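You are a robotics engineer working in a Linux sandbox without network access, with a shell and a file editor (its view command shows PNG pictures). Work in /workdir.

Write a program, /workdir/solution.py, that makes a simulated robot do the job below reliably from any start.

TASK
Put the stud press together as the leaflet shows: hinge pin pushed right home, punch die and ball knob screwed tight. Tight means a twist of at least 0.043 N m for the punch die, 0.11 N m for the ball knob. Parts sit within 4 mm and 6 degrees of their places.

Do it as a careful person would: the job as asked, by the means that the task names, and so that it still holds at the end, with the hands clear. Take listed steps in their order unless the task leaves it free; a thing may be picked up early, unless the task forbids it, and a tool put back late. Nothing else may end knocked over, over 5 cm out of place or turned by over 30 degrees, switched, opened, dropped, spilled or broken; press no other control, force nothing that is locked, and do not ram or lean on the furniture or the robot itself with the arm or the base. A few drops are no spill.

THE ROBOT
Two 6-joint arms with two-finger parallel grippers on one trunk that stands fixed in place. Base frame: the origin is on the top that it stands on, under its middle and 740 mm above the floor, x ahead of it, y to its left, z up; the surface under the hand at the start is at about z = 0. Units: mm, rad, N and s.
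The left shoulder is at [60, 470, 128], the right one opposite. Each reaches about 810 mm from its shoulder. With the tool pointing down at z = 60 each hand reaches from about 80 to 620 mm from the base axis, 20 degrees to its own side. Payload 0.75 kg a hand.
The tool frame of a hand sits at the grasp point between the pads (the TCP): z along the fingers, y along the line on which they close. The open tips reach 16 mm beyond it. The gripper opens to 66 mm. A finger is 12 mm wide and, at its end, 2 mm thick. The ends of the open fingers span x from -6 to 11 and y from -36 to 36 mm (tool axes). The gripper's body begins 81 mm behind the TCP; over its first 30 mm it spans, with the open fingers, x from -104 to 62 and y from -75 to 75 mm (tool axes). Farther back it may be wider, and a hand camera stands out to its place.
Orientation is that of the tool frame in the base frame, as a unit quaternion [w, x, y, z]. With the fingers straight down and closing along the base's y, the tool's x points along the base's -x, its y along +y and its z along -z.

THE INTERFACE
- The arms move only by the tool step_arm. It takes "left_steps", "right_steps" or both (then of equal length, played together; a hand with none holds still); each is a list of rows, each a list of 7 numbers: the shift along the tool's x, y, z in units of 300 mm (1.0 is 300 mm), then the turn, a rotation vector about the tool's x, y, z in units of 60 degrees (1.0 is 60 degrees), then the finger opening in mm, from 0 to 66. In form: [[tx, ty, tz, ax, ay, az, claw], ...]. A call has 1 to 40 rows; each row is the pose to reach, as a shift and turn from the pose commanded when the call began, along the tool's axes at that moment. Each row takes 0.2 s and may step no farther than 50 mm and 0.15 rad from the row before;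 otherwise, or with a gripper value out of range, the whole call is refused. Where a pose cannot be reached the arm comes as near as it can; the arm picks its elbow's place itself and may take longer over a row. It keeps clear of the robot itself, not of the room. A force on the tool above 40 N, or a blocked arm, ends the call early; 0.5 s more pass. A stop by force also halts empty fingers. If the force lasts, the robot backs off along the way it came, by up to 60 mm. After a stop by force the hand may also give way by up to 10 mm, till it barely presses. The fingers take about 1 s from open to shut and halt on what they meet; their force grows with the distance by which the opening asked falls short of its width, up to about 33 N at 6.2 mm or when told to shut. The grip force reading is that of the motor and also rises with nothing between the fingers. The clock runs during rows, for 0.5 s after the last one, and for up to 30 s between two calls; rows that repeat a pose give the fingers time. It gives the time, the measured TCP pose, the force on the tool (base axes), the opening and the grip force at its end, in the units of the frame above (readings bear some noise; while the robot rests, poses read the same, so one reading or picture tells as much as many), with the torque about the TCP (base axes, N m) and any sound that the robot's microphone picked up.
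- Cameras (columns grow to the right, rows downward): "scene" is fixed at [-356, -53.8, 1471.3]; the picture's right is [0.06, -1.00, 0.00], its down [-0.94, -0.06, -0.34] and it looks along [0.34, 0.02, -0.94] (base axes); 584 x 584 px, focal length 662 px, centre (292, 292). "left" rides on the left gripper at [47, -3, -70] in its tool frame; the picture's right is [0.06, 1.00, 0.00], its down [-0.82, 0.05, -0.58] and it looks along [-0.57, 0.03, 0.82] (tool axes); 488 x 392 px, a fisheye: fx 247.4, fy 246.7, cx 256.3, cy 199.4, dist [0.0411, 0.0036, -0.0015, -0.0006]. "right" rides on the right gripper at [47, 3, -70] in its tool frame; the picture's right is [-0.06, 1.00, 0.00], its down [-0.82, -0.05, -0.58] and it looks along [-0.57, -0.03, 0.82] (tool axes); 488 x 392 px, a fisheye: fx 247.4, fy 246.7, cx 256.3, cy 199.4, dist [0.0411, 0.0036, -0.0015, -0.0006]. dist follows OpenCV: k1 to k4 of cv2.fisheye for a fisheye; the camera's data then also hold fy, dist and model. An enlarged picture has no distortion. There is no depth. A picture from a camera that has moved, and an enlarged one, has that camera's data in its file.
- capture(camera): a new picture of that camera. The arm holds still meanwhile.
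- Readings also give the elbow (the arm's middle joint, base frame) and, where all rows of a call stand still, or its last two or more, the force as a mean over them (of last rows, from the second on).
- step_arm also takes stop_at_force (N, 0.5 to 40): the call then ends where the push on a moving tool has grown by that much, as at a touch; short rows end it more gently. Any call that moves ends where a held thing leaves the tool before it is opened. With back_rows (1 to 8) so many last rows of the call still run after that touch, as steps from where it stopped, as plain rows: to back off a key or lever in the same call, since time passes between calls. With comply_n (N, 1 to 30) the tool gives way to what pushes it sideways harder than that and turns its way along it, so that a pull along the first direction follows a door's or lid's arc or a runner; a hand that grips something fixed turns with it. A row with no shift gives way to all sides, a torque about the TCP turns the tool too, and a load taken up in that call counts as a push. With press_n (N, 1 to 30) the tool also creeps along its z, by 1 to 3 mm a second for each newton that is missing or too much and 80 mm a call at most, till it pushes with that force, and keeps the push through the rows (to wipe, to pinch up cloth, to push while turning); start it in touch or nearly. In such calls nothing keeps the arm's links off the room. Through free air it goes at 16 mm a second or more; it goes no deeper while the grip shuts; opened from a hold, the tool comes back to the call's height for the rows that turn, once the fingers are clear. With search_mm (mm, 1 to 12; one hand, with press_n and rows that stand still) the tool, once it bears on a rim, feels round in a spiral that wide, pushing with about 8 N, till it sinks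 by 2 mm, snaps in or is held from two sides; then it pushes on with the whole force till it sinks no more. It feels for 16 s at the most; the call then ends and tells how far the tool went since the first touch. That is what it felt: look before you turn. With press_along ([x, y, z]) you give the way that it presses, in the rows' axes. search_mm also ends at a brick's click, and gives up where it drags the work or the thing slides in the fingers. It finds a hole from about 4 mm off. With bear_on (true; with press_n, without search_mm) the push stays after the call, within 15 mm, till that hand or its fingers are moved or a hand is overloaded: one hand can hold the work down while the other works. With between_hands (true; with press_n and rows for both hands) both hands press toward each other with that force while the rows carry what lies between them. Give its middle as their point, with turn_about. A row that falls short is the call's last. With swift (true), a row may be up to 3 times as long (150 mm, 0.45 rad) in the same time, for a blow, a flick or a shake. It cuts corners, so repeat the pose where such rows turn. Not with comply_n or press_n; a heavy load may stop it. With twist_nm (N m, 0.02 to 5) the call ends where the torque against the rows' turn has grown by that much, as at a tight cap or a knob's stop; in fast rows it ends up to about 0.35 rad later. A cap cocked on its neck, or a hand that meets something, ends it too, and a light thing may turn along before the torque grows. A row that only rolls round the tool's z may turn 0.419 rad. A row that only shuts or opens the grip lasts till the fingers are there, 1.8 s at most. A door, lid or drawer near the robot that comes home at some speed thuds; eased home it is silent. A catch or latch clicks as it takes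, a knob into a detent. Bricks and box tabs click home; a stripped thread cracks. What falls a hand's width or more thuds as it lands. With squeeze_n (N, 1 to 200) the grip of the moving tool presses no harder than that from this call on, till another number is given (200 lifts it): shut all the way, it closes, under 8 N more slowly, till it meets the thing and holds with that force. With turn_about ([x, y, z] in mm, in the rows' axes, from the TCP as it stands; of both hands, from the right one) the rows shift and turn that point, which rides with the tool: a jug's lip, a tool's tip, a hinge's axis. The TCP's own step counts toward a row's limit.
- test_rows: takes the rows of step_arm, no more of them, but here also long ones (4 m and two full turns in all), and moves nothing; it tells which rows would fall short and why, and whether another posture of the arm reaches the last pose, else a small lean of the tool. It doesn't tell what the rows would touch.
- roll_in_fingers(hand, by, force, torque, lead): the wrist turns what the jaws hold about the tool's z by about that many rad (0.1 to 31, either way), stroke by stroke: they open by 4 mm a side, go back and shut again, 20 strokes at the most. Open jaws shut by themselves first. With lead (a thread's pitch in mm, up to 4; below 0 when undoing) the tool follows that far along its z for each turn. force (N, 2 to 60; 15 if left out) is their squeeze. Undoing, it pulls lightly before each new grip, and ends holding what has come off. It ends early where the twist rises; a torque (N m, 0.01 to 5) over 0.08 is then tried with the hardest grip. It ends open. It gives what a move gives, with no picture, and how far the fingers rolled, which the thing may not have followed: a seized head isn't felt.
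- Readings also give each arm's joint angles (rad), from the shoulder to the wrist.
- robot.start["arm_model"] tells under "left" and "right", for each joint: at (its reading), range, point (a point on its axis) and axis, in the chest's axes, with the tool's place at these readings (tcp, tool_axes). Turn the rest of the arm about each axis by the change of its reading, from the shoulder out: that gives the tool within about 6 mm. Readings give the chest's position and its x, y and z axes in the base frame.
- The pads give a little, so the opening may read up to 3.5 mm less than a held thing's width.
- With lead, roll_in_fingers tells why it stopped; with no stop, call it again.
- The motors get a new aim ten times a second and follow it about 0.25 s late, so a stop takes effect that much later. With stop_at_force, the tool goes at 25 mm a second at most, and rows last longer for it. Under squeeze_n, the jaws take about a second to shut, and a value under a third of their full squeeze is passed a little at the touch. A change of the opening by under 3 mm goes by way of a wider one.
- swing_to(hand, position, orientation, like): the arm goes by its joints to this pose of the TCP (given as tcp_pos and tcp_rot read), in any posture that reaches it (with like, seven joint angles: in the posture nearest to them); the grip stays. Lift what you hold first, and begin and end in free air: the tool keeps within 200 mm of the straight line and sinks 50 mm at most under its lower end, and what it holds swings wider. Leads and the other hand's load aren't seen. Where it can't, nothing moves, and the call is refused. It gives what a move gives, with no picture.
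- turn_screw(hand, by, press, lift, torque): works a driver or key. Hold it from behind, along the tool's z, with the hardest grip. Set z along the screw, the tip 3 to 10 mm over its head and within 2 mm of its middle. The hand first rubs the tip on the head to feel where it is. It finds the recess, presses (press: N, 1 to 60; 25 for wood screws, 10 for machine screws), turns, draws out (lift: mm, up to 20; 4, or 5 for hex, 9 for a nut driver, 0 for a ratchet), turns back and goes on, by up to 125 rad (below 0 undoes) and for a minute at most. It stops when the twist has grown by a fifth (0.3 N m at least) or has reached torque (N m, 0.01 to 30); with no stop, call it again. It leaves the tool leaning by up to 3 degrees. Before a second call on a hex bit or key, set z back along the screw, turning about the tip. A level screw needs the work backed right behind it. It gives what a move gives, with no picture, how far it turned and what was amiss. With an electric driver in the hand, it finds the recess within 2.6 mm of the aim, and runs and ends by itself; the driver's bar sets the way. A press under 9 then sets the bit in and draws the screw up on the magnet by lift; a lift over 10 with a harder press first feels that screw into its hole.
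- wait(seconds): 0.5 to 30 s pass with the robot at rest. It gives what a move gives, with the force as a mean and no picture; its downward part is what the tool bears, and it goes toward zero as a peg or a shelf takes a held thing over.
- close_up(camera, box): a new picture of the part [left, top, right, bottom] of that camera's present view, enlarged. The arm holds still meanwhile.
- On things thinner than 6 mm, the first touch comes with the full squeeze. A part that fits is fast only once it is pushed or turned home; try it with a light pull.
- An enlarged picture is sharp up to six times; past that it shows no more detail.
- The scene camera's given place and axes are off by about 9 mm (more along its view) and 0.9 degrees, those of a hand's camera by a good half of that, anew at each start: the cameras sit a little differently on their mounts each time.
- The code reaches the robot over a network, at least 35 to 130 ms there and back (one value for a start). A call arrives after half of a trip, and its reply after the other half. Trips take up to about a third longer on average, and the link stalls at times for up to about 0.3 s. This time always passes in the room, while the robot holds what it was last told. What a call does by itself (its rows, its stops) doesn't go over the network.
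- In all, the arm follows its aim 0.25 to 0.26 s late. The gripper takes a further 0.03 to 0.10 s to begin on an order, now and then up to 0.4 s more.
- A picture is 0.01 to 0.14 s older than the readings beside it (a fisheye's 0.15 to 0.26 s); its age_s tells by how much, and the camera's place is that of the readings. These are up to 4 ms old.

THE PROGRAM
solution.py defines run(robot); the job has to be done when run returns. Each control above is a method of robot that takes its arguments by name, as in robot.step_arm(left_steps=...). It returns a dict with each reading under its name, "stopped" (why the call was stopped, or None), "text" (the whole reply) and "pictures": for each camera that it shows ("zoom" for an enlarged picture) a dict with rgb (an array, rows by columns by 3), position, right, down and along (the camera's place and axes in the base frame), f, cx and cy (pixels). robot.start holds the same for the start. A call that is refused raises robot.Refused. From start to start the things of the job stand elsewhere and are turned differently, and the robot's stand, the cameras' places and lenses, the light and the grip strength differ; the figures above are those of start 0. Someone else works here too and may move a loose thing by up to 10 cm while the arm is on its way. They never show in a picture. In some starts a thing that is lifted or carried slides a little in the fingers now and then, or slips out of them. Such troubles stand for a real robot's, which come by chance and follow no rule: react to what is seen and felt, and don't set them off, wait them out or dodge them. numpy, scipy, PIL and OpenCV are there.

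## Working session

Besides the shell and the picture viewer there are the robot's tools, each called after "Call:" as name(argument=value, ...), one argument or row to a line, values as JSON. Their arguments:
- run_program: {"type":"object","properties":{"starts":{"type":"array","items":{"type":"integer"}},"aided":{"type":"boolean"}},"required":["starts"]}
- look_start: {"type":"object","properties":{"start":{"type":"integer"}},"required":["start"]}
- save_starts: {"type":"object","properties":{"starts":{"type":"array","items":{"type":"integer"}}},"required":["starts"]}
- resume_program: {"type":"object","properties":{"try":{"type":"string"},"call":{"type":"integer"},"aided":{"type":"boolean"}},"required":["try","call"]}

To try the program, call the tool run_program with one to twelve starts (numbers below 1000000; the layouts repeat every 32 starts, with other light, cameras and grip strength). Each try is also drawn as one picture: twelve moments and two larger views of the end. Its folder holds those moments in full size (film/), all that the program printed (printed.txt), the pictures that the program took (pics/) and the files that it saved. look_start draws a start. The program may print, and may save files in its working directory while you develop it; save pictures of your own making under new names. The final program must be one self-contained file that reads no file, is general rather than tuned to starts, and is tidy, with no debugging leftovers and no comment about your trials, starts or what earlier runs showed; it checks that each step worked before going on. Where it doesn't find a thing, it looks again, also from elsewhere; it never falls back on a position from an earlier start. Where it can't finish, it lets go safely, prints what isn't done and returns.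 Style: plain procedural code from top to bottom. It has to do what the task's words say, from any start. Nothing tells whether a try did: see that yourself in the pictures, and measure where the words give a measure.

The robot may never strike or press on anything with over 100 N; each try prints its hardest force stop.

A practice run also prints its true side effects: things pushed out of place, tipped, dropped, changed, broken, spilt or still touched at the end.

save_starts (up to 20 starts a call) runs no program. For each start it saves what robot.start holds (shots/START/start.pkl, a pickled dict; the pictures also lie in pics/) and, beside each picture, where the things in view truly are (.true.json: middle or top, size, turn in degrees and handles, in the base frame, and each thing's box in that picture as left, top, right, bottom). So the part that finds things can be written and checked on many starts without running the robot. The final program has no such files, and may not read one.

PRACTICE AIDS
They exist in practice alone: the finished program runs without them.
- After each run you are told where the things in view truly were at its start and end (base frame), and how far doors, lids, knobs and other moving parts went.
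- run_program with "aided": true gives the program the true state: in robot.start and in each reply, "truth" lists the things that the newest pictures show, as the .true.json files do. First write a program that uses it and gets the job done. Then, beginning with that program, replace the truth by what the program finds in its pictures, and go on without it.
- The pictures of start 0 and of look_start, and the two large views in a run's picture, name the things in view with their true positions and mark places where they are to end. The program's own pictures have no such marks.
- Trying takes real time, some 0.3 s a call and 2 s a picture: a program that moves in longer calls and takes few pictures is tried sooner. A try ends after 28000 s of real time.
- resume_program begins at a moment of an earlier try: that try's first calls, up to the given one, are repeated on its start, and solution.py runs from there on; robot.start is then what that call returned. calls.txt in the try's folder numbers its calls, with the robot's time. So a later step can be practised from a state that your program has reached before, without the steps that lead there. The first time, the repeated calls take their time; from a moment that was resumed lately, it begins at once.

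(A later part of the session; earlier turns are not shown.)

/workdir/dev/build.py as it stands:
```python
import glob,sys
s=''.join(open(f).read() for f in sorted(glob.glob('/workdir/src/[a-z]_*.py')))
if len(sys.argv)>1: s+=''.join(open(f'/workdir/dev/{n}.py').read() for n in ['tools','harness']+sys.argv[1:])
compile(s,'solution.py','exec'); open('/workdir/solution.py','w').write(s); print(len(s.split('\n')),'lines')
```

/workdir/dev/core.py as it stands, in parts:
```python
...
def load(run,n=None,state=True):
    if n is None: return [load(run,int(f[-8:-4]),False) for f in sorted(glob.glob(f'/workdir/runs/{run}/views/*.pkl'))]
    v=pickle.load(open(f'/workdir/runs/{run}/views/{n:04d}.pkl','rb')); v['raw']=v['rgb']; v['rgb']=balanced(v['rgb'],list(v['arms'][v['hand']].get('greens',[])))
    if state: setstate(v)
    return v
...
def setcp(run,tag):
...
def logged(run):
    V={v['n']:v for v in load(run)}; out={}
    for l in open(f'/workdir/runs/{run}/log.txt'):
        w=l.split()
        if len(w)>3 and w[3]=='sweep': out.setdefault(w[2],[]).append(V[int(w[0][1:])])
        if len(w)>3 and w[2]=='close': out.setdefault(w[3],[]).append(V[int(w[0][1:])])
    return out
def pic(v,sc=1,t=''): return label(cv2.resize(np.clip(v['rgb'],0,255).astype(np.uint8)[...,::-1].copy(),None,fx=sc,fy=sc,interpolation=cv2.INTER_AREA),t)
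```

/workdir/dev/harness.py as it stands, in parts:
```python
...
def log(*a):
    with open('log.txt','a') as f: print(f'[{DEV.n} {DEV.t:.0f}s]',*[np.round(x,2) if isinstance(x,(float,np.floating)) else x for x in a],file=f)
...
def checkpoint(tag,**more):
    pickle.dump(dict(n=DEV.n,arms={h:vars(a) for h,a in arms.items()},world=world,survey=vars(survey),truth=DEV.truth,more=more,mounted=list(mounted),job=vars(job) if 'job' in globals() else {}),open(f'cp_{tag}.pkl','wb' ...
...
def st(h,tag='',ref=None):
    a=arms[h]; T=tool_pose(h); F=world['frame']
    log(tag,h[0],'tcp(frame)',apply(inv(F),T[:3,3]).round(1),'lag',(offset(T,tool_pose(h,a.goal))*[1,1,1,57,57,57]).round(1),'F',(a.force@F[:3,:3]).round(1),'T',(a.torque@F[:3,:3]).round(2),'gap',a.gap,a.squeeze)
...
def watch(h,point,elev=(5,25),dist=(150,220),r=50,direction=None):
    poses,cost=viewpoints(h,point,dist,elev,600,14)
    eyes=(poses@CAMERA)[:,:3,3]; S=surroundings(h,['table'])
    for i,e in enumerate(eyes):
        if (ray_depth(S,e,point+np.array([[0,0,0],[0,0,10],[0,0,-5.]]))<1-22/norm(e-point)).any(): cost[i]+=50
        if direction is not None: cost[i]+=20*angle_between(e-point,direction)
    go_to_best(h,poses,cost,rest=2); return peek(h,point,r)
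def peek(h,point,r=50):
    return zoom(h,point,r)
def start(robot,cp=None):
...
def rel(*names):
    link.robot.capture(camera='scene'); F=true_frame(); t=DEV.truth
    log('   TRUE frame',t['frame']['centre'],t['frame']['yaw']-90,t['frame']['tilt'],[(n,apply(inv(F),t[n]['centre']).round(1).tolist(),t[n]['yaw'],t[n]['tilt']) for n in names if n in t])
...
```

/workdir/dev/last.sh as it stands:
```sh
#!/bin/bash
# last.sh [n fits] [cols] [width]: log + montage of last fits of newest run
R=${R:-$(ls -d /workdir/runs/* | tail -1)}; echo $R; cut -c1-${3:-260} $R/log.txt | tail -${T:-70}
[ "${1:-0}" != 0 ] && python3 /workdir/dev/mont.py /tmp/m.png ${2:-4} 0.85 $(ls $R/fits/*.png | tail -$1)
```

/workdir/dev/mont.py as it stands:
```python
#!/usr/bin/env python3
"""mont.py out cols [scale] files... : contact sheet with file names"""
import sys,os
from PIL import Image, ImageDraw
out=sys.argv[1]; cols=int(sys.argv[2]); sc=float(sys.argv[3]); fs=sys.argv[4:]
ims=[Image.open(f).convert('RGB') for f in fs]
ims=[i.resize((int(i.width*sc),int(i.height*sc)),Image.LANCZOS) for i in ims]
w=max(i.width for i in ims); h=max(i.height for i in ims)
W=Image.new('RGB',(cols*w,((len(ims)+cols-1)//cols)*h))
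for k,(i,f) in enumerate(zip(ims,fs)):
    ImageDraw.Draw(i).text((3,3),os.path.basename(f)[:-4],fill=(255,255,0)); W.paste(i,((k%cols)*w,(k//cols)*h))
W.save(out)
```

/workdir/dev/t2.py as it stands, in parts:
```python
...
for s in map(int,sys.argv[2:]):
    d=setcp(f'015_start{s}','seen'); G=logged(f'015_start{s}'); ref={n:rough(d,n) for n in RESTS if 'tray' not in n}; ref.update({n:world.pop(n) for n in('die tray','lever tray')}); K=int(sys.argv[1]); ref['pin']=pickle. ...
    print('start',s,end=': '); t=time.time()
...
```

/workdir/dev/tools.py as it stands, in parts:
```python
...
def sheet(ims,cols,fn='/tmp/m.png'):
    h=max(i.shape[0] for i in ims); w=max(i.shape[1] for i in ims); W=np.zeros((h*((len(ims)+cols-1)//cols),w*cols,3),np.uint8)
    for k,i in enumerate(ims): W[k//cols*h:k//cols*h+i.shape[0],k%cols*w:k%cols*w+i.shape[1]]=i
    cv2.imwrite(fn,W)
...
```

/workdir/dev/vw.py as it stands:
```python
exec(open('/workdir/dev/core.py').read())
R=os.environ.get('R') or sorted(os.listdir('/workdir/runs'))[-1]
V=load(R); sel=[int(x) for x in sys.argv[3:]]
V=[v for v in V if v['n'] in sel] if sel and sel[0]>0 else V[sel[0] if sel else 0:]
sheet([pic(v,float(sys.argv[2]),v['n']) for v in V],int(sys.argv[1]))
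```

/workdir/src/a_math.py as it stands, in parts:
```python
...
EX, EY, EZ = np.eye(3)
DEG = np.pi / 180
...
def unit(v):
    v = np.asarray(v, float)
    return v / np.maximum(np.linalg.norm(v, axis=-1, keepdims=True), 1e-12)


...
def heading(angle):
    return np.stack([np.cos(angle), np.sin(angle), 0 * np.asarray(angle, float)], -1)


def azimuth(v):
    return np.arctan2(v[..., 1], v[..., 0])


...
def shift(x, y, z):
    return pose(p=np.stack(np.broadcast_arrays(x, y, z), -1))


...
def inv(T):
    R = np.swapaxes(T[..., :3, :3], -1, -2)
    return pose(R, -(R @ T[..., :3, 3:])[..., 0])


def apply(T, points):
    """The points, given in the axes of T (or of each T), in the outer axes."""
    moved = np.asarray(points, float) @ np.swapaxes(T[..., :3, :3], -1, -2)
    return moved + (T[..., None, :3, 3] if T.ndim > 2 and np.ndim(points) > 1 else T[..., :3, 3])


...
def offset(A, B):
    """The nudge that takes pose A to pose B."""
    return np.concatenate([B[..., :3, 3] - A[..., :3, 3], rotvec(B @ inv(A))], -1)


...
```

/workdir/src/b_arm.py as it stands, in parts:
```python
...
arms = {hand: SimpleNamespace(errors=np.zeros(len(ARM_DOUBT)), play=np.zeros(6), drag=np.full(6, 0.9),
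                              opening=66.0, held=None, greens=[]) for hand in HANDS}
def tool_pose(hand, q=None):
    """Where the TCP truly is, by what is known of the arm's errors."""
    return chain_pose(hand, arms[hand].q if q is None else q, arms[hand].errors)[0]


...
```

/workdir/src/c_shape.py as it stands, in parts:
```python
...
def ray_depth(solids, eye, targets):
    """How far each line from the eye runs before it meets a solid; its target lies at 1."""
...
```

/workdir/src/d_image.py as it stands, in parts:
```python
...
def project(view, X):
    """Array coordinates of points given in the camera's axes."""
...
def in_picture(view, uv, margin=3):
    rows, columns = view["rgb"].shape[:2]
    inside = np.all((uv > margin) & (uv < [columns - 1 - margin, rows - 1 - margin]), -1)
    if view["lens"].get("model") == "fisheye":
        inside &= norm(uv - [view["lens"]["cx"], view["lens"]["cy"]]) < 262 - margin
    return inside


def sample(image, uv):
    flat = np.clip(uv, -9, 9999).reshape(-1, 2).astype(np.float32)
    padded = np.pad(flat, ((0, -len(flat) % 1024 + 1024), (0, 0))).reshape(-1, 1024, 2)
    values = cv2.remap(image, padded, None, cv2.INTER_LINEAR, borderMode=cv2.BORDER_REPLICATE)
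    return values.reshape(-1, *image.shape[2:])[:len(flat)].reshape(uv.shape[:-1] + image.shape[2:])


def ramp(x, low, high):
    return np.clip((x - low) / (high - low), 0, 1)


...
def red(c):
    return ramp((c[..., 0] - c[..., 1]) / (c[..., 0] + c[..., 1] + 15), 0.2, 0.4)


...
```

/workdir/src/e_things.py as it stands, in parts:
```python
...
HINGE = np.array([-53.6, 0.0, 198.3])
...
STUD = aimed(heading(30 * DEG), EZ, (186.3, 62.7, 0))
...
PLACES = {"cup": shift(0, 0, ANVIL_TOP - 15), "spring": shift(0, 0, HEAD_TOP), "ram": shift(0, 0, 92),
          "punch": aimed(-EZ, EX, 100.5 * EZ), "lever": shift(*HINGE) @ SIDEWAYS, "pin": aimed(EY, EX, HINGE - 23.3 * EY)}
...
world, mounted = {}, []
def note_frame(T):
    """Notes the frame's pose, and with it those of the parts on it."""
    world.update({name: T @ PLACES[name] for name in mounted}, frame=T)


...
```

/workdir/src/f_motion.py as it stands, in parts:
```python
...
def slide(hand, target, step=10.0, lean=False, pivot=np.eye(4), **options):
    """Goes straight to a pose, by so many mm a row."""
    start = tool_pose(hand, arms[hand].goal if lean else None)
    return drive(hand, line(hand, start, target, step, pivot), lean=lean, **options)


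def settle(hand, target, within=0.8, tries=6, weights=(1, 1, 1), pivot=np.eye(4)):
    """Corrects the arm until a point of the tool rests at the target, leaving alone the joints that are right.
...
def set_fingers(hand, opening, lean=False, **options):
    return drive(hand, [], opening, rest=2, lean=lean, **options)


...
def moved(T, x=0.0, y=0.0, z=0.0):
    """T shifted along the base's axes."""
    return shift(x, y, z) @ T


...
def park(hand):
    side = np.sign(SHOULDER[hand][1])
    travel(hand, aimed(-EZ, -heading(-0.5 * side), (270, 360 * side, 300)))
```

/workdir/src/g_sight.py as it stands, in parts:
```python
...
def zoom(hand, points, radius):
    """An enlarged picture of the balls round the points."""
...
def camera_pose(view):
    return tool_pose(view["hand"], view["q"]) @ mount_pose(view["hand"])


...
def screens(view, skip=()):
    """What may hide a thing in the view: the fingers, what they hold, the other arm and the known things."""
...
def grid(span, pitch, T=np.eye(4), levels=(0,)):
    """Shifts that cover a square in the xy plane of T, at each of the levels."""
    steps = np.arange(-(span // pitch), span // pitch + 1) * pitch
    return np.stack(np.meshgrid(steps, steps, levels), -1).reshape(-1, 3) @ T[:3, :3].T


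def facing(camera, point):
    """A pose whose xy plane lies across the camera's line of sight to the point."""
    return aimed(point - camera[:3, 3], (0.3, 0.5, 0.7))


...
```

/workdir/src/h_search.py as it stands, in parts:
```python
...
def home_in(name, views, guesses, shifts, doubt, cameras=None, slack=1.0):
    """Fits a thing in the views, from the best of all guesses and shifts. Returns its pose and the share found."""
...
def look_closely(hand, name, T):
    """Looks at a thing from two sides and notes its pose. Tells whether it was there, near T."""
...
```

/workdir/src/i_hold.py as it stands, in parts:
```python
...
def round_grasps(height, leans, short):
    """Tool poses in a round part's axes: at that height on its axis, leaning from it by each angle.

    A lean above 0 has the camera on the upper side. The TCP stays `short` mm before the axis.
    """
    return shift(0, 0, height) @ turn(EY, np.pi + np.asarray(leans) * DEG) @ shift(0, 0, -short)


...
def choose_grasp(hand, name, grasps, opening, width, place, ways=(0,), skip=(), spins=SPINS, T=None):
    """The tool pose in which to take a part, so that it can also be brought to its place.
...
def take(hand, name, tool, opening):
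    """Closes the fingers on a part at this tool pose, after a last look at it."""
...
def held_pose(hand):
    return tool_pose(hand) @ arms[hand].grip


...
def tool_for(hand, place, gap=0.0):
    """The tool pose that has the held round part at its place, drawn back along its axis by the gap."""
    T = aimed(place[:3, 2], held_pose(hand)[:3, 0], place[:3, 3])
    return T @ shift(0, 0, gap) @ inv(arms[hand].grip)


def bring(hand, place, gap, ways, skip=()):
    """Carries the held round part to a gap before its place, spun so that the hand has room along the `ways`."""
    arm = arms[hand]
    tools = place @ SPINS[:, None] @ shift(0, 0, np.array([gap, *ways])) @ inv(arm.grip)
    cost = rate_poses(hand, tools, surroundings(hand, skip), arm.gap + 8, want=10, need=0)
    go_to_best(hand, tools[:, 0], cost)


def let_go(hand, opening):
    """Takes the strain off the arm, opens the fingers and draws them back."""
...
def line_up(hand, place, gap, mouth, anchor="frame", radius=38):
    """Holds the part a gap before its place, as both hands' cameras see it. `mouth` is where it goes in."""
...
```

```bash
cd /workdir && dev/last.sh 0; python3 dev/vw.py 3 0.8 -3
```

```text
/workdir/runs/042_start12
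[623 1017s] resumed tip [ 1.2 25.1 -1.7] axis [-1.   0.9] lag [ -0.4 -12.    0.9] F [-9.7  8.2 -3.5] gap 14.5
[623 1017s]  eye [-0.6  1.5  1.3] rot [ 0.3  0.4 -0.3] lag [ 0.3 -0.8 -0.7] F [ 2.9 -1.5 -0.6] gap 18.2
[624 1017s]    TRUE frame [195.0, 31.0, 105.0] -50.0 0 [('pin', [-53.2, 29.6, 197.0], 128.0, 94), ('lever', [40.3, -0.5, 231.0], 41.0, 60)]
[626 1018s] r 1.5 q 0 eye [0.1 0.9 0.6] rot [-0.3 -0.  -0.1] lag [-0.1 -0.8  0.7] F [ 3.6 -2.3 -2. ] gap 18.2
[626 1018s]        tip [ 0.8 16.5 -0.3] axis [-0.3  0.5] lag [-0.5 -3.4 -0. ] F [-5.7  3.6 -3.5] gap 14.2
[627 1018s]    TRUE frame [195.0, 31.0, 105.0] -50.0 0 [('pin', [-53.1, 20.4, 198.0], 128.0, 93), ('lever', [40.3, -0.5, 231.0], 40.0, 60)]
[629 1019s] eased eye [0.1 1.2 0.5] rot [-0.4 -0.1  0. ] lag [-0.  -0.5  0.1] F [ 4.3 -4.7 -0.6] gap 18.2
[629 1019s]  tip [ 0.5 15.7 -0.1] axis [-0.2  0.4] lag [-0.3 -2.7 -0.2] F [-5.2  4.  -3.4] gap 14.2
[630 1020s] gap 13 tip [ 0.4 15.5 -0.1] axis [-0.2  0.3] lag [-0.2 -2.5 -0.2] F [ 4.1 -1.4 -1. ] gap 14.2
[631 1020s]    TRUE frame [195.0, 31.0, 105.0] -50.0 0 [('pin', [-53.1, 20.4, 198.0], 128.0, 92), ('lever', [40.2, 0.9, 231.0], 40.0, 60)]
[631 1020s]  eye [0.2 1.2 0.2] rot [-0.4 -0.1 -0. ] lag [-0.1 -0.5  0.3] F [ 3.3 -4.3 -0.2] gap 18.2
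[632 1022s] gap 8 tip [ 0.8 11.8  0.1] axis [-0.4  0.2] lag [-0.4 -3.8 -0.3] F [-5.2  5.3 -3.5] gap 14.2
[633 1022s]    TRUE frame [195.0, 31.0, 105.0] -50.0 0 [('pin', [-52.7, 16.2, 198.0], 129.0, 92), ('lever', [40.2, 0.9, 231.0], 40.0, 60)]
[633 1022s]  eye [0.3 1.9 0.2] rot [-0.4 -0.1 -0.1] lag [-0.2 -1.1  0.2] F [ 3.9 -4.4 -1.1] gap 18.2
[634 1023s] gap 4 tip [1.3 7.1 0.4] axis [-0.4  0.2] lag [-1.  -3.  -0.6] F [-6.   5.1 -4.2] gap 14.2
[635 1023s]    TRUE frame [195.0, 31.0, 105.0] -50.0 0 [('pin', [-53.0, 11.2, 198.0], 129.0, 92), ('lever', [40.2, 0.9, 231.0], 40.0, 60)]
[635 1023s]  eye [0.2 1.9 0.2] rot [-0.5 -0.1 -0. ] lag [-0.1 -1.2  0.2] F [ 3.1 -4.7 -1.7] gap 18.2
[636 1023s] CHECKPOINT pinthrough call 636 real 139
```

```bash
cd /workdir && cat > dev/exp21.py <<'EOF'
def pp(h,tag=''):
    a=arms[h]; F=world['frame']; T=inv(F)@held_pose(h)
    log(tag,'tip',(T[:3,3]-HINGE+[0,23.3,0]).round(1),'axis',(T[:3,2]/DEG).round(1)[[0,2]],'lag',(offset(tool_pose(h),tool_pose(h,a.goal))[:3]@F[:3,:3]).round(1),'F',(a.force@F[:3,:3]).round(1),'gap',a.gap)
def lp(h,tag=''):
    a=arms[h]; F=world['frame']; d=offset(F@PLACES['lever'],held_pose(h))
    log(tag,'eye',(d[:3]@F[:3,:3]).round(1),'rot',(d[3:]@F[:3,:3]/DEG).round(1),'lag',(offset(tool_pose(h),tool_pose(h,a.goal))[:3]@F[:3,:3]).round(1),'F',(a.force@F[:3,:3]).round(1),'gap',a.gap)
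def run(robot):
    start(robot,'/workdir/runs/042_start12/cp_pinthrough.pkl'); h='left'; arm=arms[h]; R='right'
    F=world['frame']; place=F@PLACES['pin']; pp(h,'resumed'); lp(R); rel('pin','lever')
    see=lambda: zoom(h,[apply(F,HINGE),apply(held_pose(h),(0,0,50))],22)
    for g in (1,-2,-5,-8,-12,-16,-20):
        slide(h,tool_for(h,place,g),2,lean=True); pp(h,f'gap {g}'); rel('pin','lever'); lp(R)
    see()
    for g in (0,4,8,12):
        slide(h,tool_for(h,place,g),2,lean=True); pp(h,f'pull {g}'); rel('pin','lever'); lp(R)
    see()
EOF
python3 dev/build.py exp21
```

```text
1874 lines
```

Call:
resume_program(
  try="042_start12",
  call=636,
  aided=true,
)

```text
start 12: the program ran to its end; ended at 1040 s after 25 calls; force stops 0; side effects: press lever is still touched; press pin is still touched; picture: runs/043_start12/film.png
truly, at the start (base frame, mm): stud press frame middle [230.0, 49.0, 105.0], turned 88.0 degrees; cup die middle [159.0, 269.0, 46.0], turned -92.0 degrees; return spring middle [156.0, 199.0, 61.0], turned -92.0 degrees; ram middle [2.0, 270.0, 48.0], turned -70.0 degrees; press lever middle [191.0, -204.0, 23.0], turned -67.0 degrees; hinge pin middle [202.0, 157.0, 16.0], turned -75.0 degrees; punch die middle [7.0, 183.0, 15.0], turned 9.0 degrees; ball knob middle [-15.0, -192.0, 16.0], turned 115.0 degrees; die tray middle [172.0, 233.0, 29.0], turned -92.0 degrees; stud press leaflet middle [460.0, 14.0, 133.0], turned -89.0 degrees; lever tray middle [179.0, -198.0, 9.0], turned -85.0 degrees
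truly, at the end (base frame, mm): stud press frame middle [195.0, 30.0, 105.0], turned 40.0 degrees; cup die middle [217.0, 4.0, 35.0], turned 72.0 degrees; return spring middle [218.0, 4.0, 165.0], turned 60.0 degrees; ram middle [217.0, 4.0, 140.0], turned 55.0 degrees; press lever middle [246.0, -26.0, 230.0], turned 41.0 degrees; hinge pin middle [196.0, 55.0, 198.0], turned 129.0 degrees; punch die middle [217.0, 4.0, 85.0], turned -125.0 degrees; ball knob middle [-15.0, -192.0, 16.0], turned 115.0 degrees; stud press leaflet middle [460.0, 14.0, 133.0], turned -89.0 degrees; die tray middle [171.0, 234.0, 29.0], turned -92.0 degrees; lever tray middle [179.0, -198.0, 9.0], turned -85.0 degrees
```

```bash
cd /workdir && dev/last.sh 0; python3 dev/vw.py 2 0.9 -2
```

```text
/workdir/runs/043_start12
[636 1024s] resumed tip [1.1 7.  0.3] axis [-0.4  0.2] lag [-0.8 -2.9 -0.5] F [-6.5  4.2 -3.6] gap 14.2
[636 1024s]  eye [0.3 2.  0.3] rot [-0.5 -0.1 -0. ] lag [-0.2 -1.2  0.2] F [ 3.2 -4.  -0.7] gap 18.2
[637 1024s]    TRUE frame [195.0, 31.0, 105.0] -50.0 0 [('pin', [-53.0, 11.2, 198.0], 129.0, 92), ('lever', [40.8, 1.7, 231.0], 40.0, 60)]
[638 1025s] gap 1 tip [1.1 3.5 0.3] axis [-0.2  0.2] lag [-0.8 -2.4 -0.5] F [-7.1  4.6 -2.8] gap 14.2
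[639 1025s]    TRUE frame [195.0, 31.0, 105.0] -50.0 0 [('pin', [-52.8, 8.4, 198.0], 129.0, 92), ('lever', [40.8, 1.7, 231.0], 41.0, 60)]
[639 1025s]  eye [0.3 2.  0.3] rot [-0.5 -0.1 -0. ] lag [-0.2 -1.2  0.2] F [ 3.8 -4.7 -1.6] gap 18.2
[640 1026s] gap -2 tip [0.9 0.8 0.6] axis [-0.3  0.2] lag [-0.7 -2.7 -0.7] F [-5.6  3.7 -3.3] gap 14.2
[641 1026s]    TRUE frame [195.0, 31.0, 105.0] -50.0 0 [('pin', [-53.2, 4.8, 198.0], 129.0, 92), ('lever', [40.8, 1.7, 231.0], 41.0, 60)]
[641 1026s]  eye [0.2 2.  0.3] rot [-0.5 -0.1 -0. ] lag [-0.1 -1.3  0.2] F [ 2.9 -4.5 -1.1] gap 18.2
[642 1027s] gap -5 tip [1.1 0.5 0.5] axis [-0.5  0.4] lag [-0.7 -5.4 -0.9] F [-8.1  5.6 -1.4] gap 14.2
[643 1027s]    TRUE frame [195.0, 31.0, 105.0] -50.0 0 [('pin', [-53.2, 4.8, 198.0], 129.0, 92), ('lever', [40.8, 1.7, 231.0], 41.0, 60)]
[643 1027s]  eye [0.3 2.  0.3] rot [-0.5 -0.1 -0. ] lag [-0.1 -1.3  0.2] F [ 2.9 -4.1 -2.1] gap 18.2
[644 1028s] gap -8 tip [1.3 0.4 0.5] axis [-0.7  0.6] lag [-0.7 -8.3 -1. ] F [-7.6  7.8 -3.2] gap 14.2
[645 1028s]    TRUE frame [195.0, 31.0, 105.0] -50.0 0 [('pin', [-52.4, 4.2, 198.0], 130.0, 92), ('lever', [40.8, 1.7, 231.0], 41.0, 60)]
[645 1028s]  eye [0.3 2.4 0.5] rot [-0.4 -0.1 -0.1] lag [-0.1 -1.6  0. ] F [ 2.7 -3.4 -0.9] gap 18.2
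[646 1030s] gap -12 tip [1.9 0.4 0.2] axis [-1.4  0.8] lag [ -0.8 -12.2  -0.8] F [-10.3  10.2  -2.1] gap 14.2
[647 1030s]    TRUE frame [195.0, 31.0, 105.0] -50.0 0 [('pin', [-52.4, 4.2, 198.0], 130.0, 91), ('lever', [40.8, 1.7, 231.0], 41.0, 60)]
[647 1030s]  eye [0.6 2.7 0.5] rot [-0.4 -0.1 -0.1] lag [-0.5 -1.8  0. ] F [ 2.7 -3.4 -1.5] gap 18.2
[648 1031s] gap -16 tip [ 2.2  0.3 -0. ] axis [-1.5  1.2] lag [ -0.9 -16.1  -1. ] F [-12.3  10.7  -1.2] gap 14.5
[649 1031s]    TRUE frame [195.0, 30.0, 106.0] -50.0 0 [('pin', [-53.2, 4.8, 198.0], 130.0, 91), ('lever', [40.0, 2.3, 231.0], 41.0, 60)]
[649 1031s]  eye [0.7 2.8 0.5] rot [-0.4 -0.1 -0.1] lag [-0.5 -1.9  0.1] F [ 3.2 -2.7 -1.3] gap 18.2
[650 1033s] gap -20 tip [ 2.  -2.1  0.5] axis [-1.6  1.4] lag [ -0.7 -17.6  -1.7] F [-13.1  12.7   0.2] gap 14.5
[651 1033s]    TRUE frame [194.0, 30.0, 106.0] -50.0 1 [('pin', [-52.4, 4.2, 199.0], 130.0, 91), ('lever', [40.7, 3.1, 231.0], 42.0, 60)]
[651 1033s]  eye [0.7 3.  0.2] rot [-0.4 -0.1 -0.1] lag [-0.5 -2.   0.3] F [ 2.9 -2.4 -1.8] gap 18.2
[653 1036s] pull 0 tip [0.9 0.4 0.8] axis [-0.1 -0.2] lag [-0.8 -0.4 -0.6] F [ 9.2 -6.1  1.7] gap 14.9
[654 1036s]    TRUE frame [195.0, 30.0, 105.0] -50.0 0 [('pin', [-53.9, 5.4, 198.0], 129.0, 92), ('lever', [40.0, 2.3, 231.0], 41.0, 60)]
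[654 1036s]  eye [0.7 3.1 0.2] rot [-0.4 -0.1 -0.2] lag [-0.6 -2.1  0.3] F [ 2.1 -2.5 -1.6] gap 18.2
[655 1037s] pull 4 tip [0.7 2.  0.8] axis [ 0.1 -0.1] lag [-0.8  2.  -0.7] F [ 7.4 -5.   1.7] gap 14.9
[656 1037s]    TRUE frame [195.0, 30.0, 105.0] -50.0 0 [('pin', [-53.4, 7.6, 198.0], 129.0, 92), ('lever', [40.7, 3.1, 231.0], 41.0, 60)]
[656 1037s]  eye [0.8 3.3 0.2] rot [-0.4 -0.2 -0.2] lag [-0.6 -2.3  0.2] F [ 1.8 -2.2 -1.8] gap 18.2
[657 1038s] pull 8 tip [0.6 6.9 0.6] axis [ 0.1 -0.1] lag [-0.6  1.1 -0.4] F [ 8.1 -4.2  2. ] gap 14.9
[658 1038s]    TRUE frame [195.0, 30.0, 105.0] -50.0 0 [('pin', [-53.8, 11.8, 198.0], 129.0, 92), ('lever', [40.7, 3.1, 231.0], 41.0, 60)]
[658 1038s]  eye [ 0.7  3.3 -0. ] rot [-0.4 -0.3 -0.1] lag [-0.6 -2.4  0.3] F [ 2.1 -2.3 -1.3] gap 18.2
[659 1040s] pull 12 tip [ 0.6 11.5  0.5] axis [ 0.1 -0.1] lag [-0.7  0.5 -0.4] F [ 8.1 -4.8  0.8] gap 14.9
[660 1040s]    TRUE frame [195.0, 30.0, 105.0] -50.0 0 [('pin', [-53.5, 16.8, 198.0], 129.0, 92), ('lever', [40.7, 3.1, 231.0], 41.0, 60)]
[660 1040s]  eye [ 0.7  3.3 -0. ] rot [-0.4 -0.3 -0.1] lag [-0.6 -2.4  0.3] F [ 1.5 -2.  -1.9] gap 18.2
```

View /tmp/m.png

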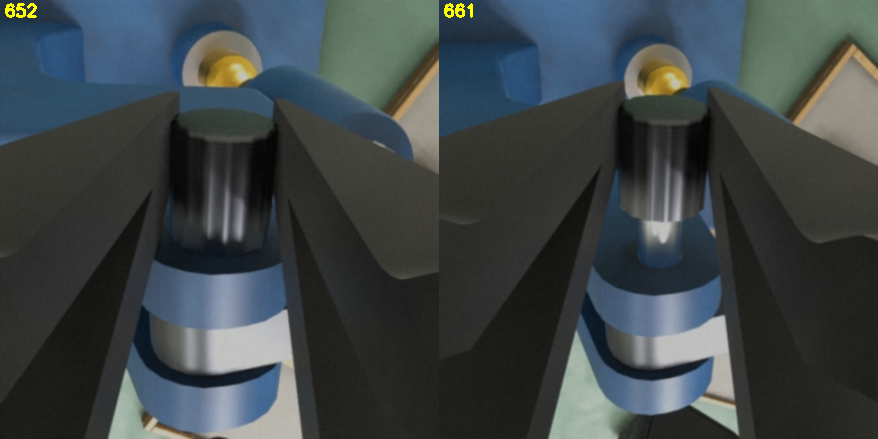

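```bash
cd /workdir && ls shots runs | tr '\n' ' '; python3 - <<'EOF'
import json,glob
for s in range(32):
    out={}
    for f in glob.glob(f'/workdir/shots/{s}/**/*.true.json',recursive=True):
        d=json.load(open(f))
        for t in (d if isinstance(d,list) else d.get('things',[])): out[t['name']]=t
    if out:
        print(s,[(n[:5],out[n].get('centre'),out[n].get('yaw'),out[n].get('tilt')) for n in ('ball knob','hinge pin','punch die','ram') if n in out])
EOF
```

```text
runs: 002_start0 003_start0 004_start0 004_start32 004_start64 005_start0 005_start32 006_start0 007_start0 008_start0 009_start0 009_start5 009_start9 010_start5 010_start9 011_start15 011_start2 012_start2 013_start2 014_start0 014_start1 014_start12 014_start13 014_start14 014_start15 014_start3 014_start4 014_start5 014_start6 014_start8 014_start9 015_start0 015_start10 015_start11 015_start12 015_start13 015_start14 015_start5 015_start6 015_start7 015_start8 016_start1 016_start12 016_start14 016_start3 017_start12 018_start12 019_start12 020_start12 021_start12 022_start12 023_start12 024_start12 025_start3 026_start12 027_start12 028_start12 029_start12 030_start12 031_start12 032_start12 033_start12 034_start12 035_start12 036_start12 037_start12 038_start12 039_start12 040_start12 041_start12 042_start12 043_start12  shots: 0 1 10 11 12 13 14 15 2 3 4 5 6 7 8 9 0 [('ball ', [-62.0, -168.0, 15.0], 93.0, 134), ('hinge', [160.0, 144.0, 7.0], 156.0, 84), ('punch', [44.0, 302.0, 21.0], -42.0, 0), ('ram', [-11.0, 99.0, 48.0], 8.0, 0)]
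1 [('ball ', [-14.0, -104.0, 16.0], 12.0, 0), ('hinge', [194.0, 58.0, 7.0], -98.0, 84), ('punch', [103.0, 302.0, 21.0], -75.0, 0), ('ram', [39.0, 261.0, 48.0], 15.0, 0)]
2 [('ball ', [-6.0, -203.0, 16.0], -150.0, 0), ('hinge', [300.0, 152.0, 7.0], 8.0, 84), ('punch', [92.0, 27.0, 15.0], 168.0, 0), ('ram', [27.0, 89.0, 48.0], 13.0, 0)]
3 [('ball ', [-17.0, -257.0, 16.0], 74.0, 0), ('hinge', [255.0, 87.0, 7.0], 120.0, 84), ('punch', [98.0, 192.0, 21.0], 105.0, 0), ('ram', [89.0, 139.0, 48.0], -67.0, 0)]
4 [('ball ', [23.0, -80.0, 16.0], -112.0, 0), ('hinge', [197.0, 91.0, 7.0], -116.0, 84), ('punch', [152.0, 321.0, 15.0], 99.0, 0), ('ram', [-3.0, 139.0, 48.0], 59.0, 0)]
5 [('ball ', [11.0, -128.0, 16.0], 28.0, 0), ('hinge', [243.0, 206.0, 14.0], 171.0, 90), ('punch', [100.0, 306.0, 21.0], -19.0, 0), ('ram', [248.0, 331.0, 54.0], 147.0, 0)]
6 [('ball ', [-13.0, -94.0, 16.0], 119.0, 0), ('hinge', [188.0, 162.0, 13.0], -86.0, 84), ('punch', [75.0, 109.0, 15.0], -179.0, 0), ('ram', [142.0, 141.0, 48.0], 79.0, 0)]
7 [('ball ', [-1.0, -93.0, 16.0], 20.0, 0), ('hinge', [280.0, 114.0, 7.0], 123.0, 84), ('punch', [39.0, 169.0, 15.0], -63.0, 0), ('ram', [287.0, 224.0, 48.0], 97.0, 0)]
8 [('ball ', [13.0, -102.0, 16.0], -113.0, 0), ('hinge', [186.0, 143.0, 13.0], 86.0, 84), ('punch', [180.0, 405.0, 15.0], -123.0, 0), ('ram', [128.0, 120.0, 48.0], -81.0, 0)]
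9 [('ball ', [-1.0, -179.0, 22.0], -100.0, 0), ('hinge', [262.0, 198.0, 7.0], -40.0, 84), ('punch', [-1.0, 266.0, 21.0], 160.0, 0), ('ram', [27.0, 168.0, 54.0], -159.0, 0)]
10 [('ball ', [-10.0, -86.0, 16.0], 72.0, 0), ('hinge', [318.0, 197.0, 7.0], 129.0, 84), ('punch', [52.0, 305.0, 15.0], 31.0, 0), ('ram', [43.0, 155.0, 48.0], 154.0, 0)]
11 [('ball ', [-13.0, -106.0, 16.0], 143.0, 0), ('hinge', [258.0, 236.0, 14.0], -68.0, 90), ('punch', [99.0, 293.0, 21.0], -150.0, 0), ('ram', [317.0, 182.0, 48.0], -154.0, 0)]
12 [('ball ', [-15.0, -192.0, 16.0], 115.0, 0), ('hinge', [202.0, 157.0, 16.0], -75.0, 77), ('punch', [7.0, 183.0, 15.0], 9.0, 0), ('ram', [2.0, 270.0, 48.0], -70.0, 0)]
13 [('ball ', [-15.0, -174.0, 16.0], 77.0, 0), ('hinge', [252.0, 152.0, 14.0], 158.0, 90), ('punch', [74.0, 243.0, 21.0], 81.0, 0), ('ram', [193.0, 386.0, 48.0], -1.0, 0)]
14 [('ball ', [86.0, -83.0, 16.0], 160.0, 0), ('hinge', [159.0, 118.0, 11.0], 123.0, 97), ('punch', [13.0, 180.0, 15.0], -64.0, 0), ('ram', [165.0, 378.0, 48.0], 92.0, 0)]
15 [('ball ', [90.0, -19.0, 16.0], -90.0, 0), ('hinge', [284.0, 225.0, 13.0], 97.0, 101), ('punch', [105.0, 178.0, 21.0], 31.0, 0), ('ram', [216.0, 298.0, 48.0], -73.0, 0)]
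```

```bash
cd /workdir && grep -n knob runs/015_start0/log.txt | cut -c1-200; python3 - <<'EOF'
exec(open('/workdir/dev/core.py').read())
ims=[]
for r in ('015_start0','015_start12','015_start14'):
    for v in logged(r)['knob']: ims.append(pic(v,0.9,r+' '+str(v['n'])))
sheet(ims,3)
EOF
```

```text
34:[87 206s] close knob
35:[89 208s] close knob
```

View /tmp/m.png

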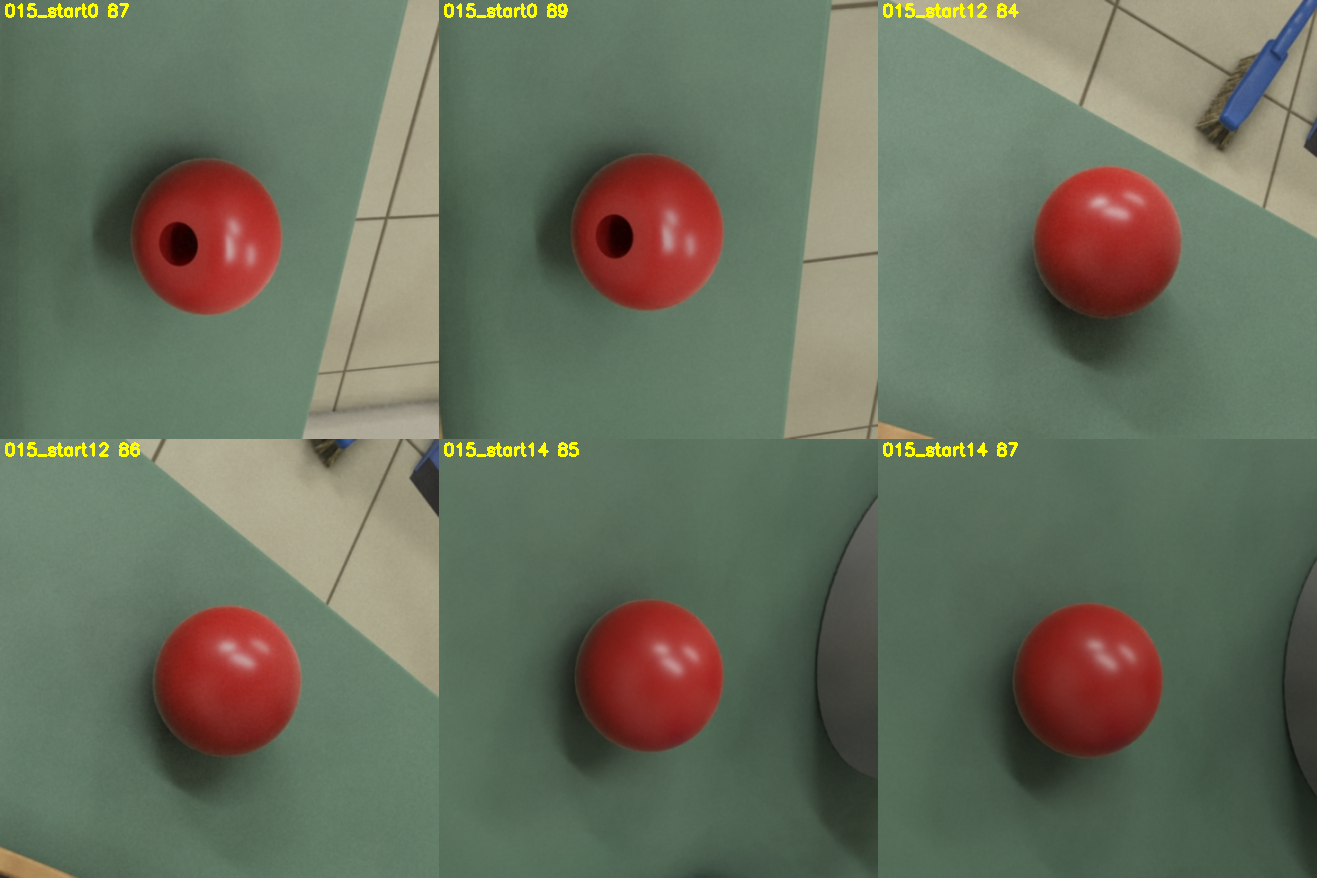

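```bash
cd /workdir && cat > /tmp/hole.py <<'EOF'


def find_hole(view, camera, centre):
    """The direction in which the knob's hole opens, or None where the view does not show it."""
    height = np.linspace(-1, 1, 4000)
    ways = heading(2.39996 * np.arange(4000)) * np.sqrt(1 - height ** 2)[:, None] + np.outer(height, EZ)
    eye, points = camera[:3, 3], centre + 15.8 * ways
    uv = project(view, apply(inv(camera), points))
    shown = (np.sum(unit(eye - points) * ways, 1) > 0.3) & in_picture(view, uv)
    shown &= ray_depth(screens(view, ["knob"]), eye, points) > 1
    ways, colours = ways[shown], sample(view["rgb"], uv[shown])
    level, apart = colours[:, 0], np.arccos(np.clip(ways @ ways.T, -1, 1)) / DEG
    inside, ring = apart < 13, (apart > 20) & (apart < 27)
    around = np.sort(np.where(ring & (red(colours) > 0.5), level, 1e-3), 1)[:, -36:][:, :1].ravel()
    contrast = 1 - inside @ level / inside.sum(1) / around
    if len(ways) < 100 or contrast.max() < 0.35:
        return None
    best = contrast.argmax()
    return unit((apart[best] < 24) * ramp(level / around[best], 0.9, 0.7) @ ways)
EOF
python3 - <<'EOF'
exec(open('/workdir/dev/core.py').read())
src=open('/tmp/hole.py').read().replace('    if len(ways) < 100','    print("contrast",contrast.max().round(2),ring.sum(1).max(),end=" ")\n    if len(ways) < 100')
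exec(src)
for s in (0,5,6,7,8,10,11,12,13,14):
    r=f'015_start{s}'; setcp(r,'seen')
    for v in logged(r)['knob']:
        arms['right'].q=v['q']
        T,sh=home_in('knob',[v],[world['knob']],grid(6,1,facing(camera_pose(v),world['knob'][:3,3])),np.diag([2,2,2,.01,.01,.01])**2)
        t=time.time(); d=find_hole(v,camera_pose(v),T[:3,3]); print(s,round(sh,2),d, None if d is None else (np.arccos(-d[2])/DEG,azimuth(d)/DEG),round(time.time()-t,2))
EOF
```

```text
Traceback (most recent call last):
  File "<stdin>", line 8, in <module>
KeyError: 'knob'
```

```bash
cd /workdir && python3 - <<'EOF'
exec(open('/workdir/dev/core.py').read())
src=open('/tmp/hole.py').read().replace('    if len(ways) < 100','    print("contrast",contrast.max().round(2),ring.sum(1).max(),end=" ")\n    if len(ways) < 100')
exec(src)
for s in (0,5,6,7,8,10,11,12,13,14):
    r=f'015_start{s}'; d=setcp(r,'seen')
    for v in logged(r).get('knob',[]):
        arms['right'].q=v['q']; c=np.array(v['truth']['knob']['centre'])
        T,sh=home_in('knob',[v],[shift(*c)],grid(25,1.5,facing(camera_pose(v),c)),np.diag([8,8,8,.01,.01,.01])**2)
        t=time.time(); d=find_hole(v,camera_pose(v),T[:3,3]); print(s,round(sh,2),d, None if d is None else (np.arccos(-d[2])/DEG,azimuth(d)/DEG),round(time.time()-t,2))
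EOF
```

```text
contrast 0.73 106 0 0.66 [ 0.61 -0.39  0.69] (np.float64(133.81050726549518), np.float64(-32.68947471035213)) 0.04
contrast 0.73 106 0 0.71 [ 0.61 -0.39  0.7 ] (np.float64(134.06576732008392), np.float64(-32.625096411069606)) 0.04
contrast 0.2 106 5 0.87 None None 0.04
contrast 0.18 106 5 0.79 None None 0.04
contrast 0.21 106 6 0.76 None None 0.04
contrast 0.2 106 6 0.82 None None 0.04
contrast 0.21 106 7 0.66 None None 0.04
contrast 0.17 106 7 0.95 None None 0.04
contrast 0.11 106 8 0.84 None None 0.04
contrast 0.13 106 8 0.68 None None 0.04
contrast 0.13 106 10 0.76 None None 0.04
contrast 0.14 106 10 0.76 None None 0.04
contrast 0.17 106 11 1.0 None None 0.03
contrast 0.16 106 11 0.95 None None 0.03
contrast 0.21 106 12 0.76 None None 0.04
contrast 0.2 106 12 0.71 None None 0.03
contrast 0.09 106 13 1.0 None None 0.04
contrast 0.1 106 13 0.95 None None 0.04
contrast 0.19 106 14 0.92 None None 0.04
contrast 0.18 106 14 1.0 None None 0.04
```

```bash
cd /workdir && sed -i 's/contrast.max() < 0.35/contrast.max() < 0.45/' /tmp/hole.py && cat /tmp/hole.py >> src/h_search.py && cat > dev/exp22.py <<'EOF'
def lp(tag=''):
    F=world['frame']; d=offset(F@PLACES['lever'],world['lever'])
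    log(tag,'lever eye',(d[:3]@F[:3,:3]).round(1),'rot',(d[3:]@F[:3,:3]/DEG).round(1))
def kp(h,tag=''):
    a=arms[h]; P=world['lever']@inv(PLACES['lever'])@PLACES['knob']; T=inv(P)@held_pose(h)
    log(tag,'knob',T[:3,3].round(1),'axis',(T[:3,2]/DEG).round(1)[:2],'lag',(offset(tool_pose(h),tool_pose(h,a.goal))[:3]@P[:3,:3]).round(1),'F',(a.force@P[:3,:3]).round(1),'gap',a.gap)
def run(robot):
    start(robot,'/workdir/runs/042_start12/cp_pinthrough.pkl'); h='left'; arm=arms[h]; R='right'
    F=world['frame']; place=F@PLACES['pin']
    slide(h,tool_for(h,place,-7),2,lean=True); rel('pin','lever')
    slide(h,tool_pose(h),5,lean=True); set_fingers(h,26); rel('pin','lever')
    let_go(R,36); rel('pin','lever'); let_go(h,26); rel('pin','lever')
    mounted[:]=['cup','spring','ram','punch','lever','pin']; note_frame(F); park(h); checkpoint('pin')
    h=R; arm=arms[h]; L='left'
    log(look_closely(h,'knob',world['knob'])); place=F@PLACES['knob']
    tool,c=choose_grasp(h,'knob',round_grasps(0,[0],3),50,33,place,(0,30),['lever']); log(c)
    take(h,'knob',tool,50); st(h,'took'); slide(h,moved(tool_pose(h),z=25),5); rel('knob'); log(arm.grip.round(2))
    bring(h,place,45,[14,0]); kp(h,'brought'); rel('knob','lever')
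    settle(h,tool_for(h,place,40),1.5,3,pivot=arm.grip)
    tip=apply(F@PLACES['lever']@STUD,(0,0,11))
    view=watch(L,held_pose(h)[:3,3]-16*place[:3,2],(-25,5),(130,170),45,-place[:3,2]*0.8+F[:3,1]); 
    T,sh=home_in('knob',[view],[held_pose(h)],grid(8,1,facing(camera_pose(view),tip)),np.diag([3,3,3,.01,.01,.01])**2)
    d=find_hole(view,camera_pose(view),T[:3,3]); log('hole',None if d is None else (d@tool_pose(h)[:3,:3]).round(3))
    peek(h,tip,45); peek(h,apply(F,HINGE+[80,0,0]),150)
    line_up(h,place,16,tip,'lever',42); kp(h,'lined'); rel('knob','lever'); checkpoint('knobline')
    for g in (10,7,4,1,-2):
        slide(h,tool_for(h,place,g),2,lean=g<10); kp(h,f'gap {g}'); rel('knob','lever')
    peek(L,tip,40); checkpoint('knobon')
EOF
python3 dev/build.py exp22
```

```text
1905 lines
```

Call:
resume_program(
  try="042_start12",
  call=636,
  aided=true,
)

```text
start 12: the program ran to its end; ended at 1100 s after 58 calls; force stops 0; side effects: press ball is still touched; picture: runs/044_start12/film.png
truly, at the start (base frame, mm): stud press frame middle [230.0, 49.0, 105.0], turned 88.0 degrees; cup die middle [159.0, 269.0, 46.0], turned -92.0 degrees; return spring middle [156.0, 199.0, 61.0], turned -92.0 degrees; ram middle [2.0, 270.0, 48.0], turned -70.0 degrees; press lever middle [191.0, -204.0, 23.0], turned -67.0 degrees; hinge pin middle [202.0, 157.0, 16.0], turned -75.0 degrees; punch die middle [7.0, 183.0, 15.0], turned 9.0 degrees; ball knob middle [-15.0, -192.0, 16.0], turned 115.0 degrees; die tray middle [172.0, 233.0, 29.0], turned -92.0 degrees; stud press leaflet middle [460.0, 14.0, 133.0], turned -89.0 degrees; lever tray middle [179.0, -198.0, 9.0], turned -85.0 degrees
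truly, at the end (base frame, mm): stud press frame middle [195.0, 31.0, 105.0], turned 40.0 degrees; cup die middle [217.0, 4.0, 35.0], turned 72.0 degrees; return spring middle [218.0, 4.0, 165.0], turned 60.0 degrees; ram middle [217.0, 4.0, 140.0], turned 56.0 degrees; press lever middle [245.0, -26.0, 229.0], turned 41.0 degrees; hinge pin middle [187.0, 48.0, 198.0], turned 130.0 degrees; punch die middle [217.0, 4.0, 85.0], turned -124.0 degrees; ball knob middle [320.0, -110.0, 270.0], turned 39.0 degrees; stud press leaflet middle [460.0, 14.0, 133.0], turned -89.0 degrees; lever tray middle [179.0, -198.0, 9.0], turned -85.0 degrees; die tray middle [171.0, 234.0, 29.0], turned -92.0 degrees
```

```bash
cd /workdir && dev/last.sh 0; python3 dev/vw.py 4 0.7 -8
```

```text
/workdir/runs/044_start12
[638 1025s]    TRUE frame [195.0, 31.0, 105.0] -50.0 0 [('pin', [-52.4, 4.2, 198.0], 129.0, 92), ('lever', [40.8, 1.7, 231.0], 41.0, 60)]
[641 1028s]    TRUE frame [195.0, 31.0, 105.0] -50.0 0 [('pin', [-52.5, 5.6, 198.0], 129.0, 92), ('lever', [40.8, 1.7, 231.0], 41.0, 60)]
[645 1033s]    TRUE frame [195.0, 31.0, 105.0] -50.0 0 [('pin', [-52.5, 5.6, 199.0], 130.0, 90), ('lever', [41.6, 1.0, 229.0], 41.0, 61)]
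[649 1037s]    TRUE frame [195.0, 31.0, 105.0] -50.0 0 [('pin', [-52.5, 5.6, 199.0], 130.0, 90), ('lever', [41.6, 1.0, 229.0], 41.0, 61)]
[650 1041s] CHECKPOINT pin call 650 real 26
[654 1050s]      fit knob [652, 654] 0.76 moved [ 0.2 -0.1 -0.  -0.  -0.   0. ]
[654 1050s] look_closely ('knob', np.True_)
[654 1050s] True
[654 1050s] 13.45
[656 1055s]      fit knob [656] 0.61 moved [ 0.9  0.1 -0.  -0.  -0.  -0. ]
[659 1059s] took r tcp(frame) [  -0.2 -302.6   16.8] lag [-0.6  0.7  1.1  0.3  0.2 -0.1] F [-1.   0.3  3.5] T [-0.1   0.04  0.01] gap 29.4 20.6
[661 1061s]    TRUE frame [195.0, 31.0, 105.0] -50.0 0 [('knob', [0.7, -302.8, 42.0], 115.0, 0)]
[661 1061s] [[ 0.34 -0.94 -0.    0.12]
 [-0.94 -0.34 -0.    0.  ]
 [-0.    0.   -1.    3.  ]
 [ 0.    0.    0.    1.  ]]
[662 1067s] brought knob [-0.2  0.2 44.3] axis [ 0.2 -0.1] lag [ 0.2 -0.2  0.7] F [-0.8 -1.7  0.7] gap 29.4
[663 1067s]    TRUE frame [195.0, 31.0, 105.0] -50.0 0 [('knob', [187.0, 1.7, 292.0], 37.0, 59), ('lever', [41.6, 1.0, 229.0], 41.0, 61)]
[668 1076s]      fit knob [668] 0.54 moved [ 4.2 -1.   0.5 -0.   0.   0. ]
[668 1076s] hole [-0.11  0.03  0.99]
[676 1087s]      fit lever [675] 0.46 moved [ 2.4 -1.4  0.6  0.1  0.   0.1]
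[676 1087s]      fit lever [676] 0.86 moved [ 3.3  2.7 -3.7  0.   0.   0.3]
[676 1087s]      fit knob [675, 676] 0.64 moved [-0.5 -2.3  2.9  0.2 -0.5 -0.9]
[676 1087s]      fit knob [675, 676] 0.67 moved [-0.5 -2.2  2.9  1.4 -3.5 -6.1]
[681 1091s]      fit lever [680] 0.51 moved [ 2.4 -1.2  0.3  0.1  0.1  0.1]
[681 1091s]      fit lever [681] 0.86 moved [ 3.3  2.8 -3.7  0.   0.   0.3]
[681 1091s]      fit knob [680, 681] 0.77 moved [-0.2  0.2  0.3  0.1 -0.3 -0.6]
[681 1091s]      fit knob [680, 681] 0.76 moved [-0.2  0.2  0.2  1.6 -4.1 -7.3]
[682 1093s] lined knob [ 0.1 -0.3 16.1] axis [-0.1 -0.1] lag [-0.1  0.3 -0.2] F [ 5.4  1.5 -2.6] gap 29.4
[683 1093s]    TRUE frame [195.0, 31.0, 105.0] -50.0 0 [('knob', [160.7, 2.9, 275.0], 39.0, 60), ('lever', [41.6, 1.0, 229.0], 41.0, 61)]
[683 1093s] CHECKPOINT knobline call 683 real 99
[684 1095s] gap 10 knob [-0.3  0.3 11. ] axis [-0.1  0. ] lag [ 0.3 -0.3 -1. ] F [-10.   -0.6   2.4] gap 29.4
[685 1095s]    TRUE frame [195.0, 31.0, 105.0] -50.0 0 [('knob', [157.1, 3.3, 272.0], 39.0, 60), ('lever', [41.6, 1.0, 229.0], 41.0, 61)]
[686 1096s] gap 7 knob [-0.2 -0.2  8.1] axis [-0.   0.1] lag [ 0.2  0.2 -1.1] F [-9.7  0.1  3.3] gap 29.4
[687 1096s]    TRUE frame [195.0, 31.0, 105.0] -50.0 0 [('knob', [154.3, 3.1, 271.0], 38.0, 60), ('lever', [41.6, 1.0, 230.0], 41.0, 60)]
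[688 1097s] gap 4 knob [-0.  -0.4  7.6] axis [0.2 0.2] lag [ 0.   0.4 -3.6] F [-9.1 -1.   4.6] gap 29.4
[689 1097s]    TRUE frame [195.0, 31.0, 105.0] -50.0 0 [('knob', [154.3, 3.1, 271.0], 38.0, 60), ('lever', [40.8, 1.7, 229.0], 41.0, 61)]
[690 1098s] gap 1 knob [-0.2 -0.4  7.3] axis [0.6 0.2] lag [ 0.2  0.4 -6.3] F [-8.5 -0.3  5.5] gap 29.4
[691 1098s]    TRUE frame [195.0, 31.0, 105.0] -50.0 0 [('knob', [153.5, 3.7, 270.0], 38.0, 61), ('lever', [40.8, 1.7, 229.0], 41.0, 61)]
[692 1100s] gap -2 knob [-1.4  0.   6.9] axis [0.9 0.1] lag [ 1.4 -0.  -9. ] F [-8.3 -1.3  7.3] gap 29.4
[693 1100s]    TRUE frame [195.0, 31.0, 105.0] -50.0 0 [('knob', [153.4, 5.1, 270.0], 39.0, 61), ('lever', [40.8, 1.7, 229.0], 41.0, 61)]
[694 1100s] CHECKPOINT knobon call 694 real 120
```

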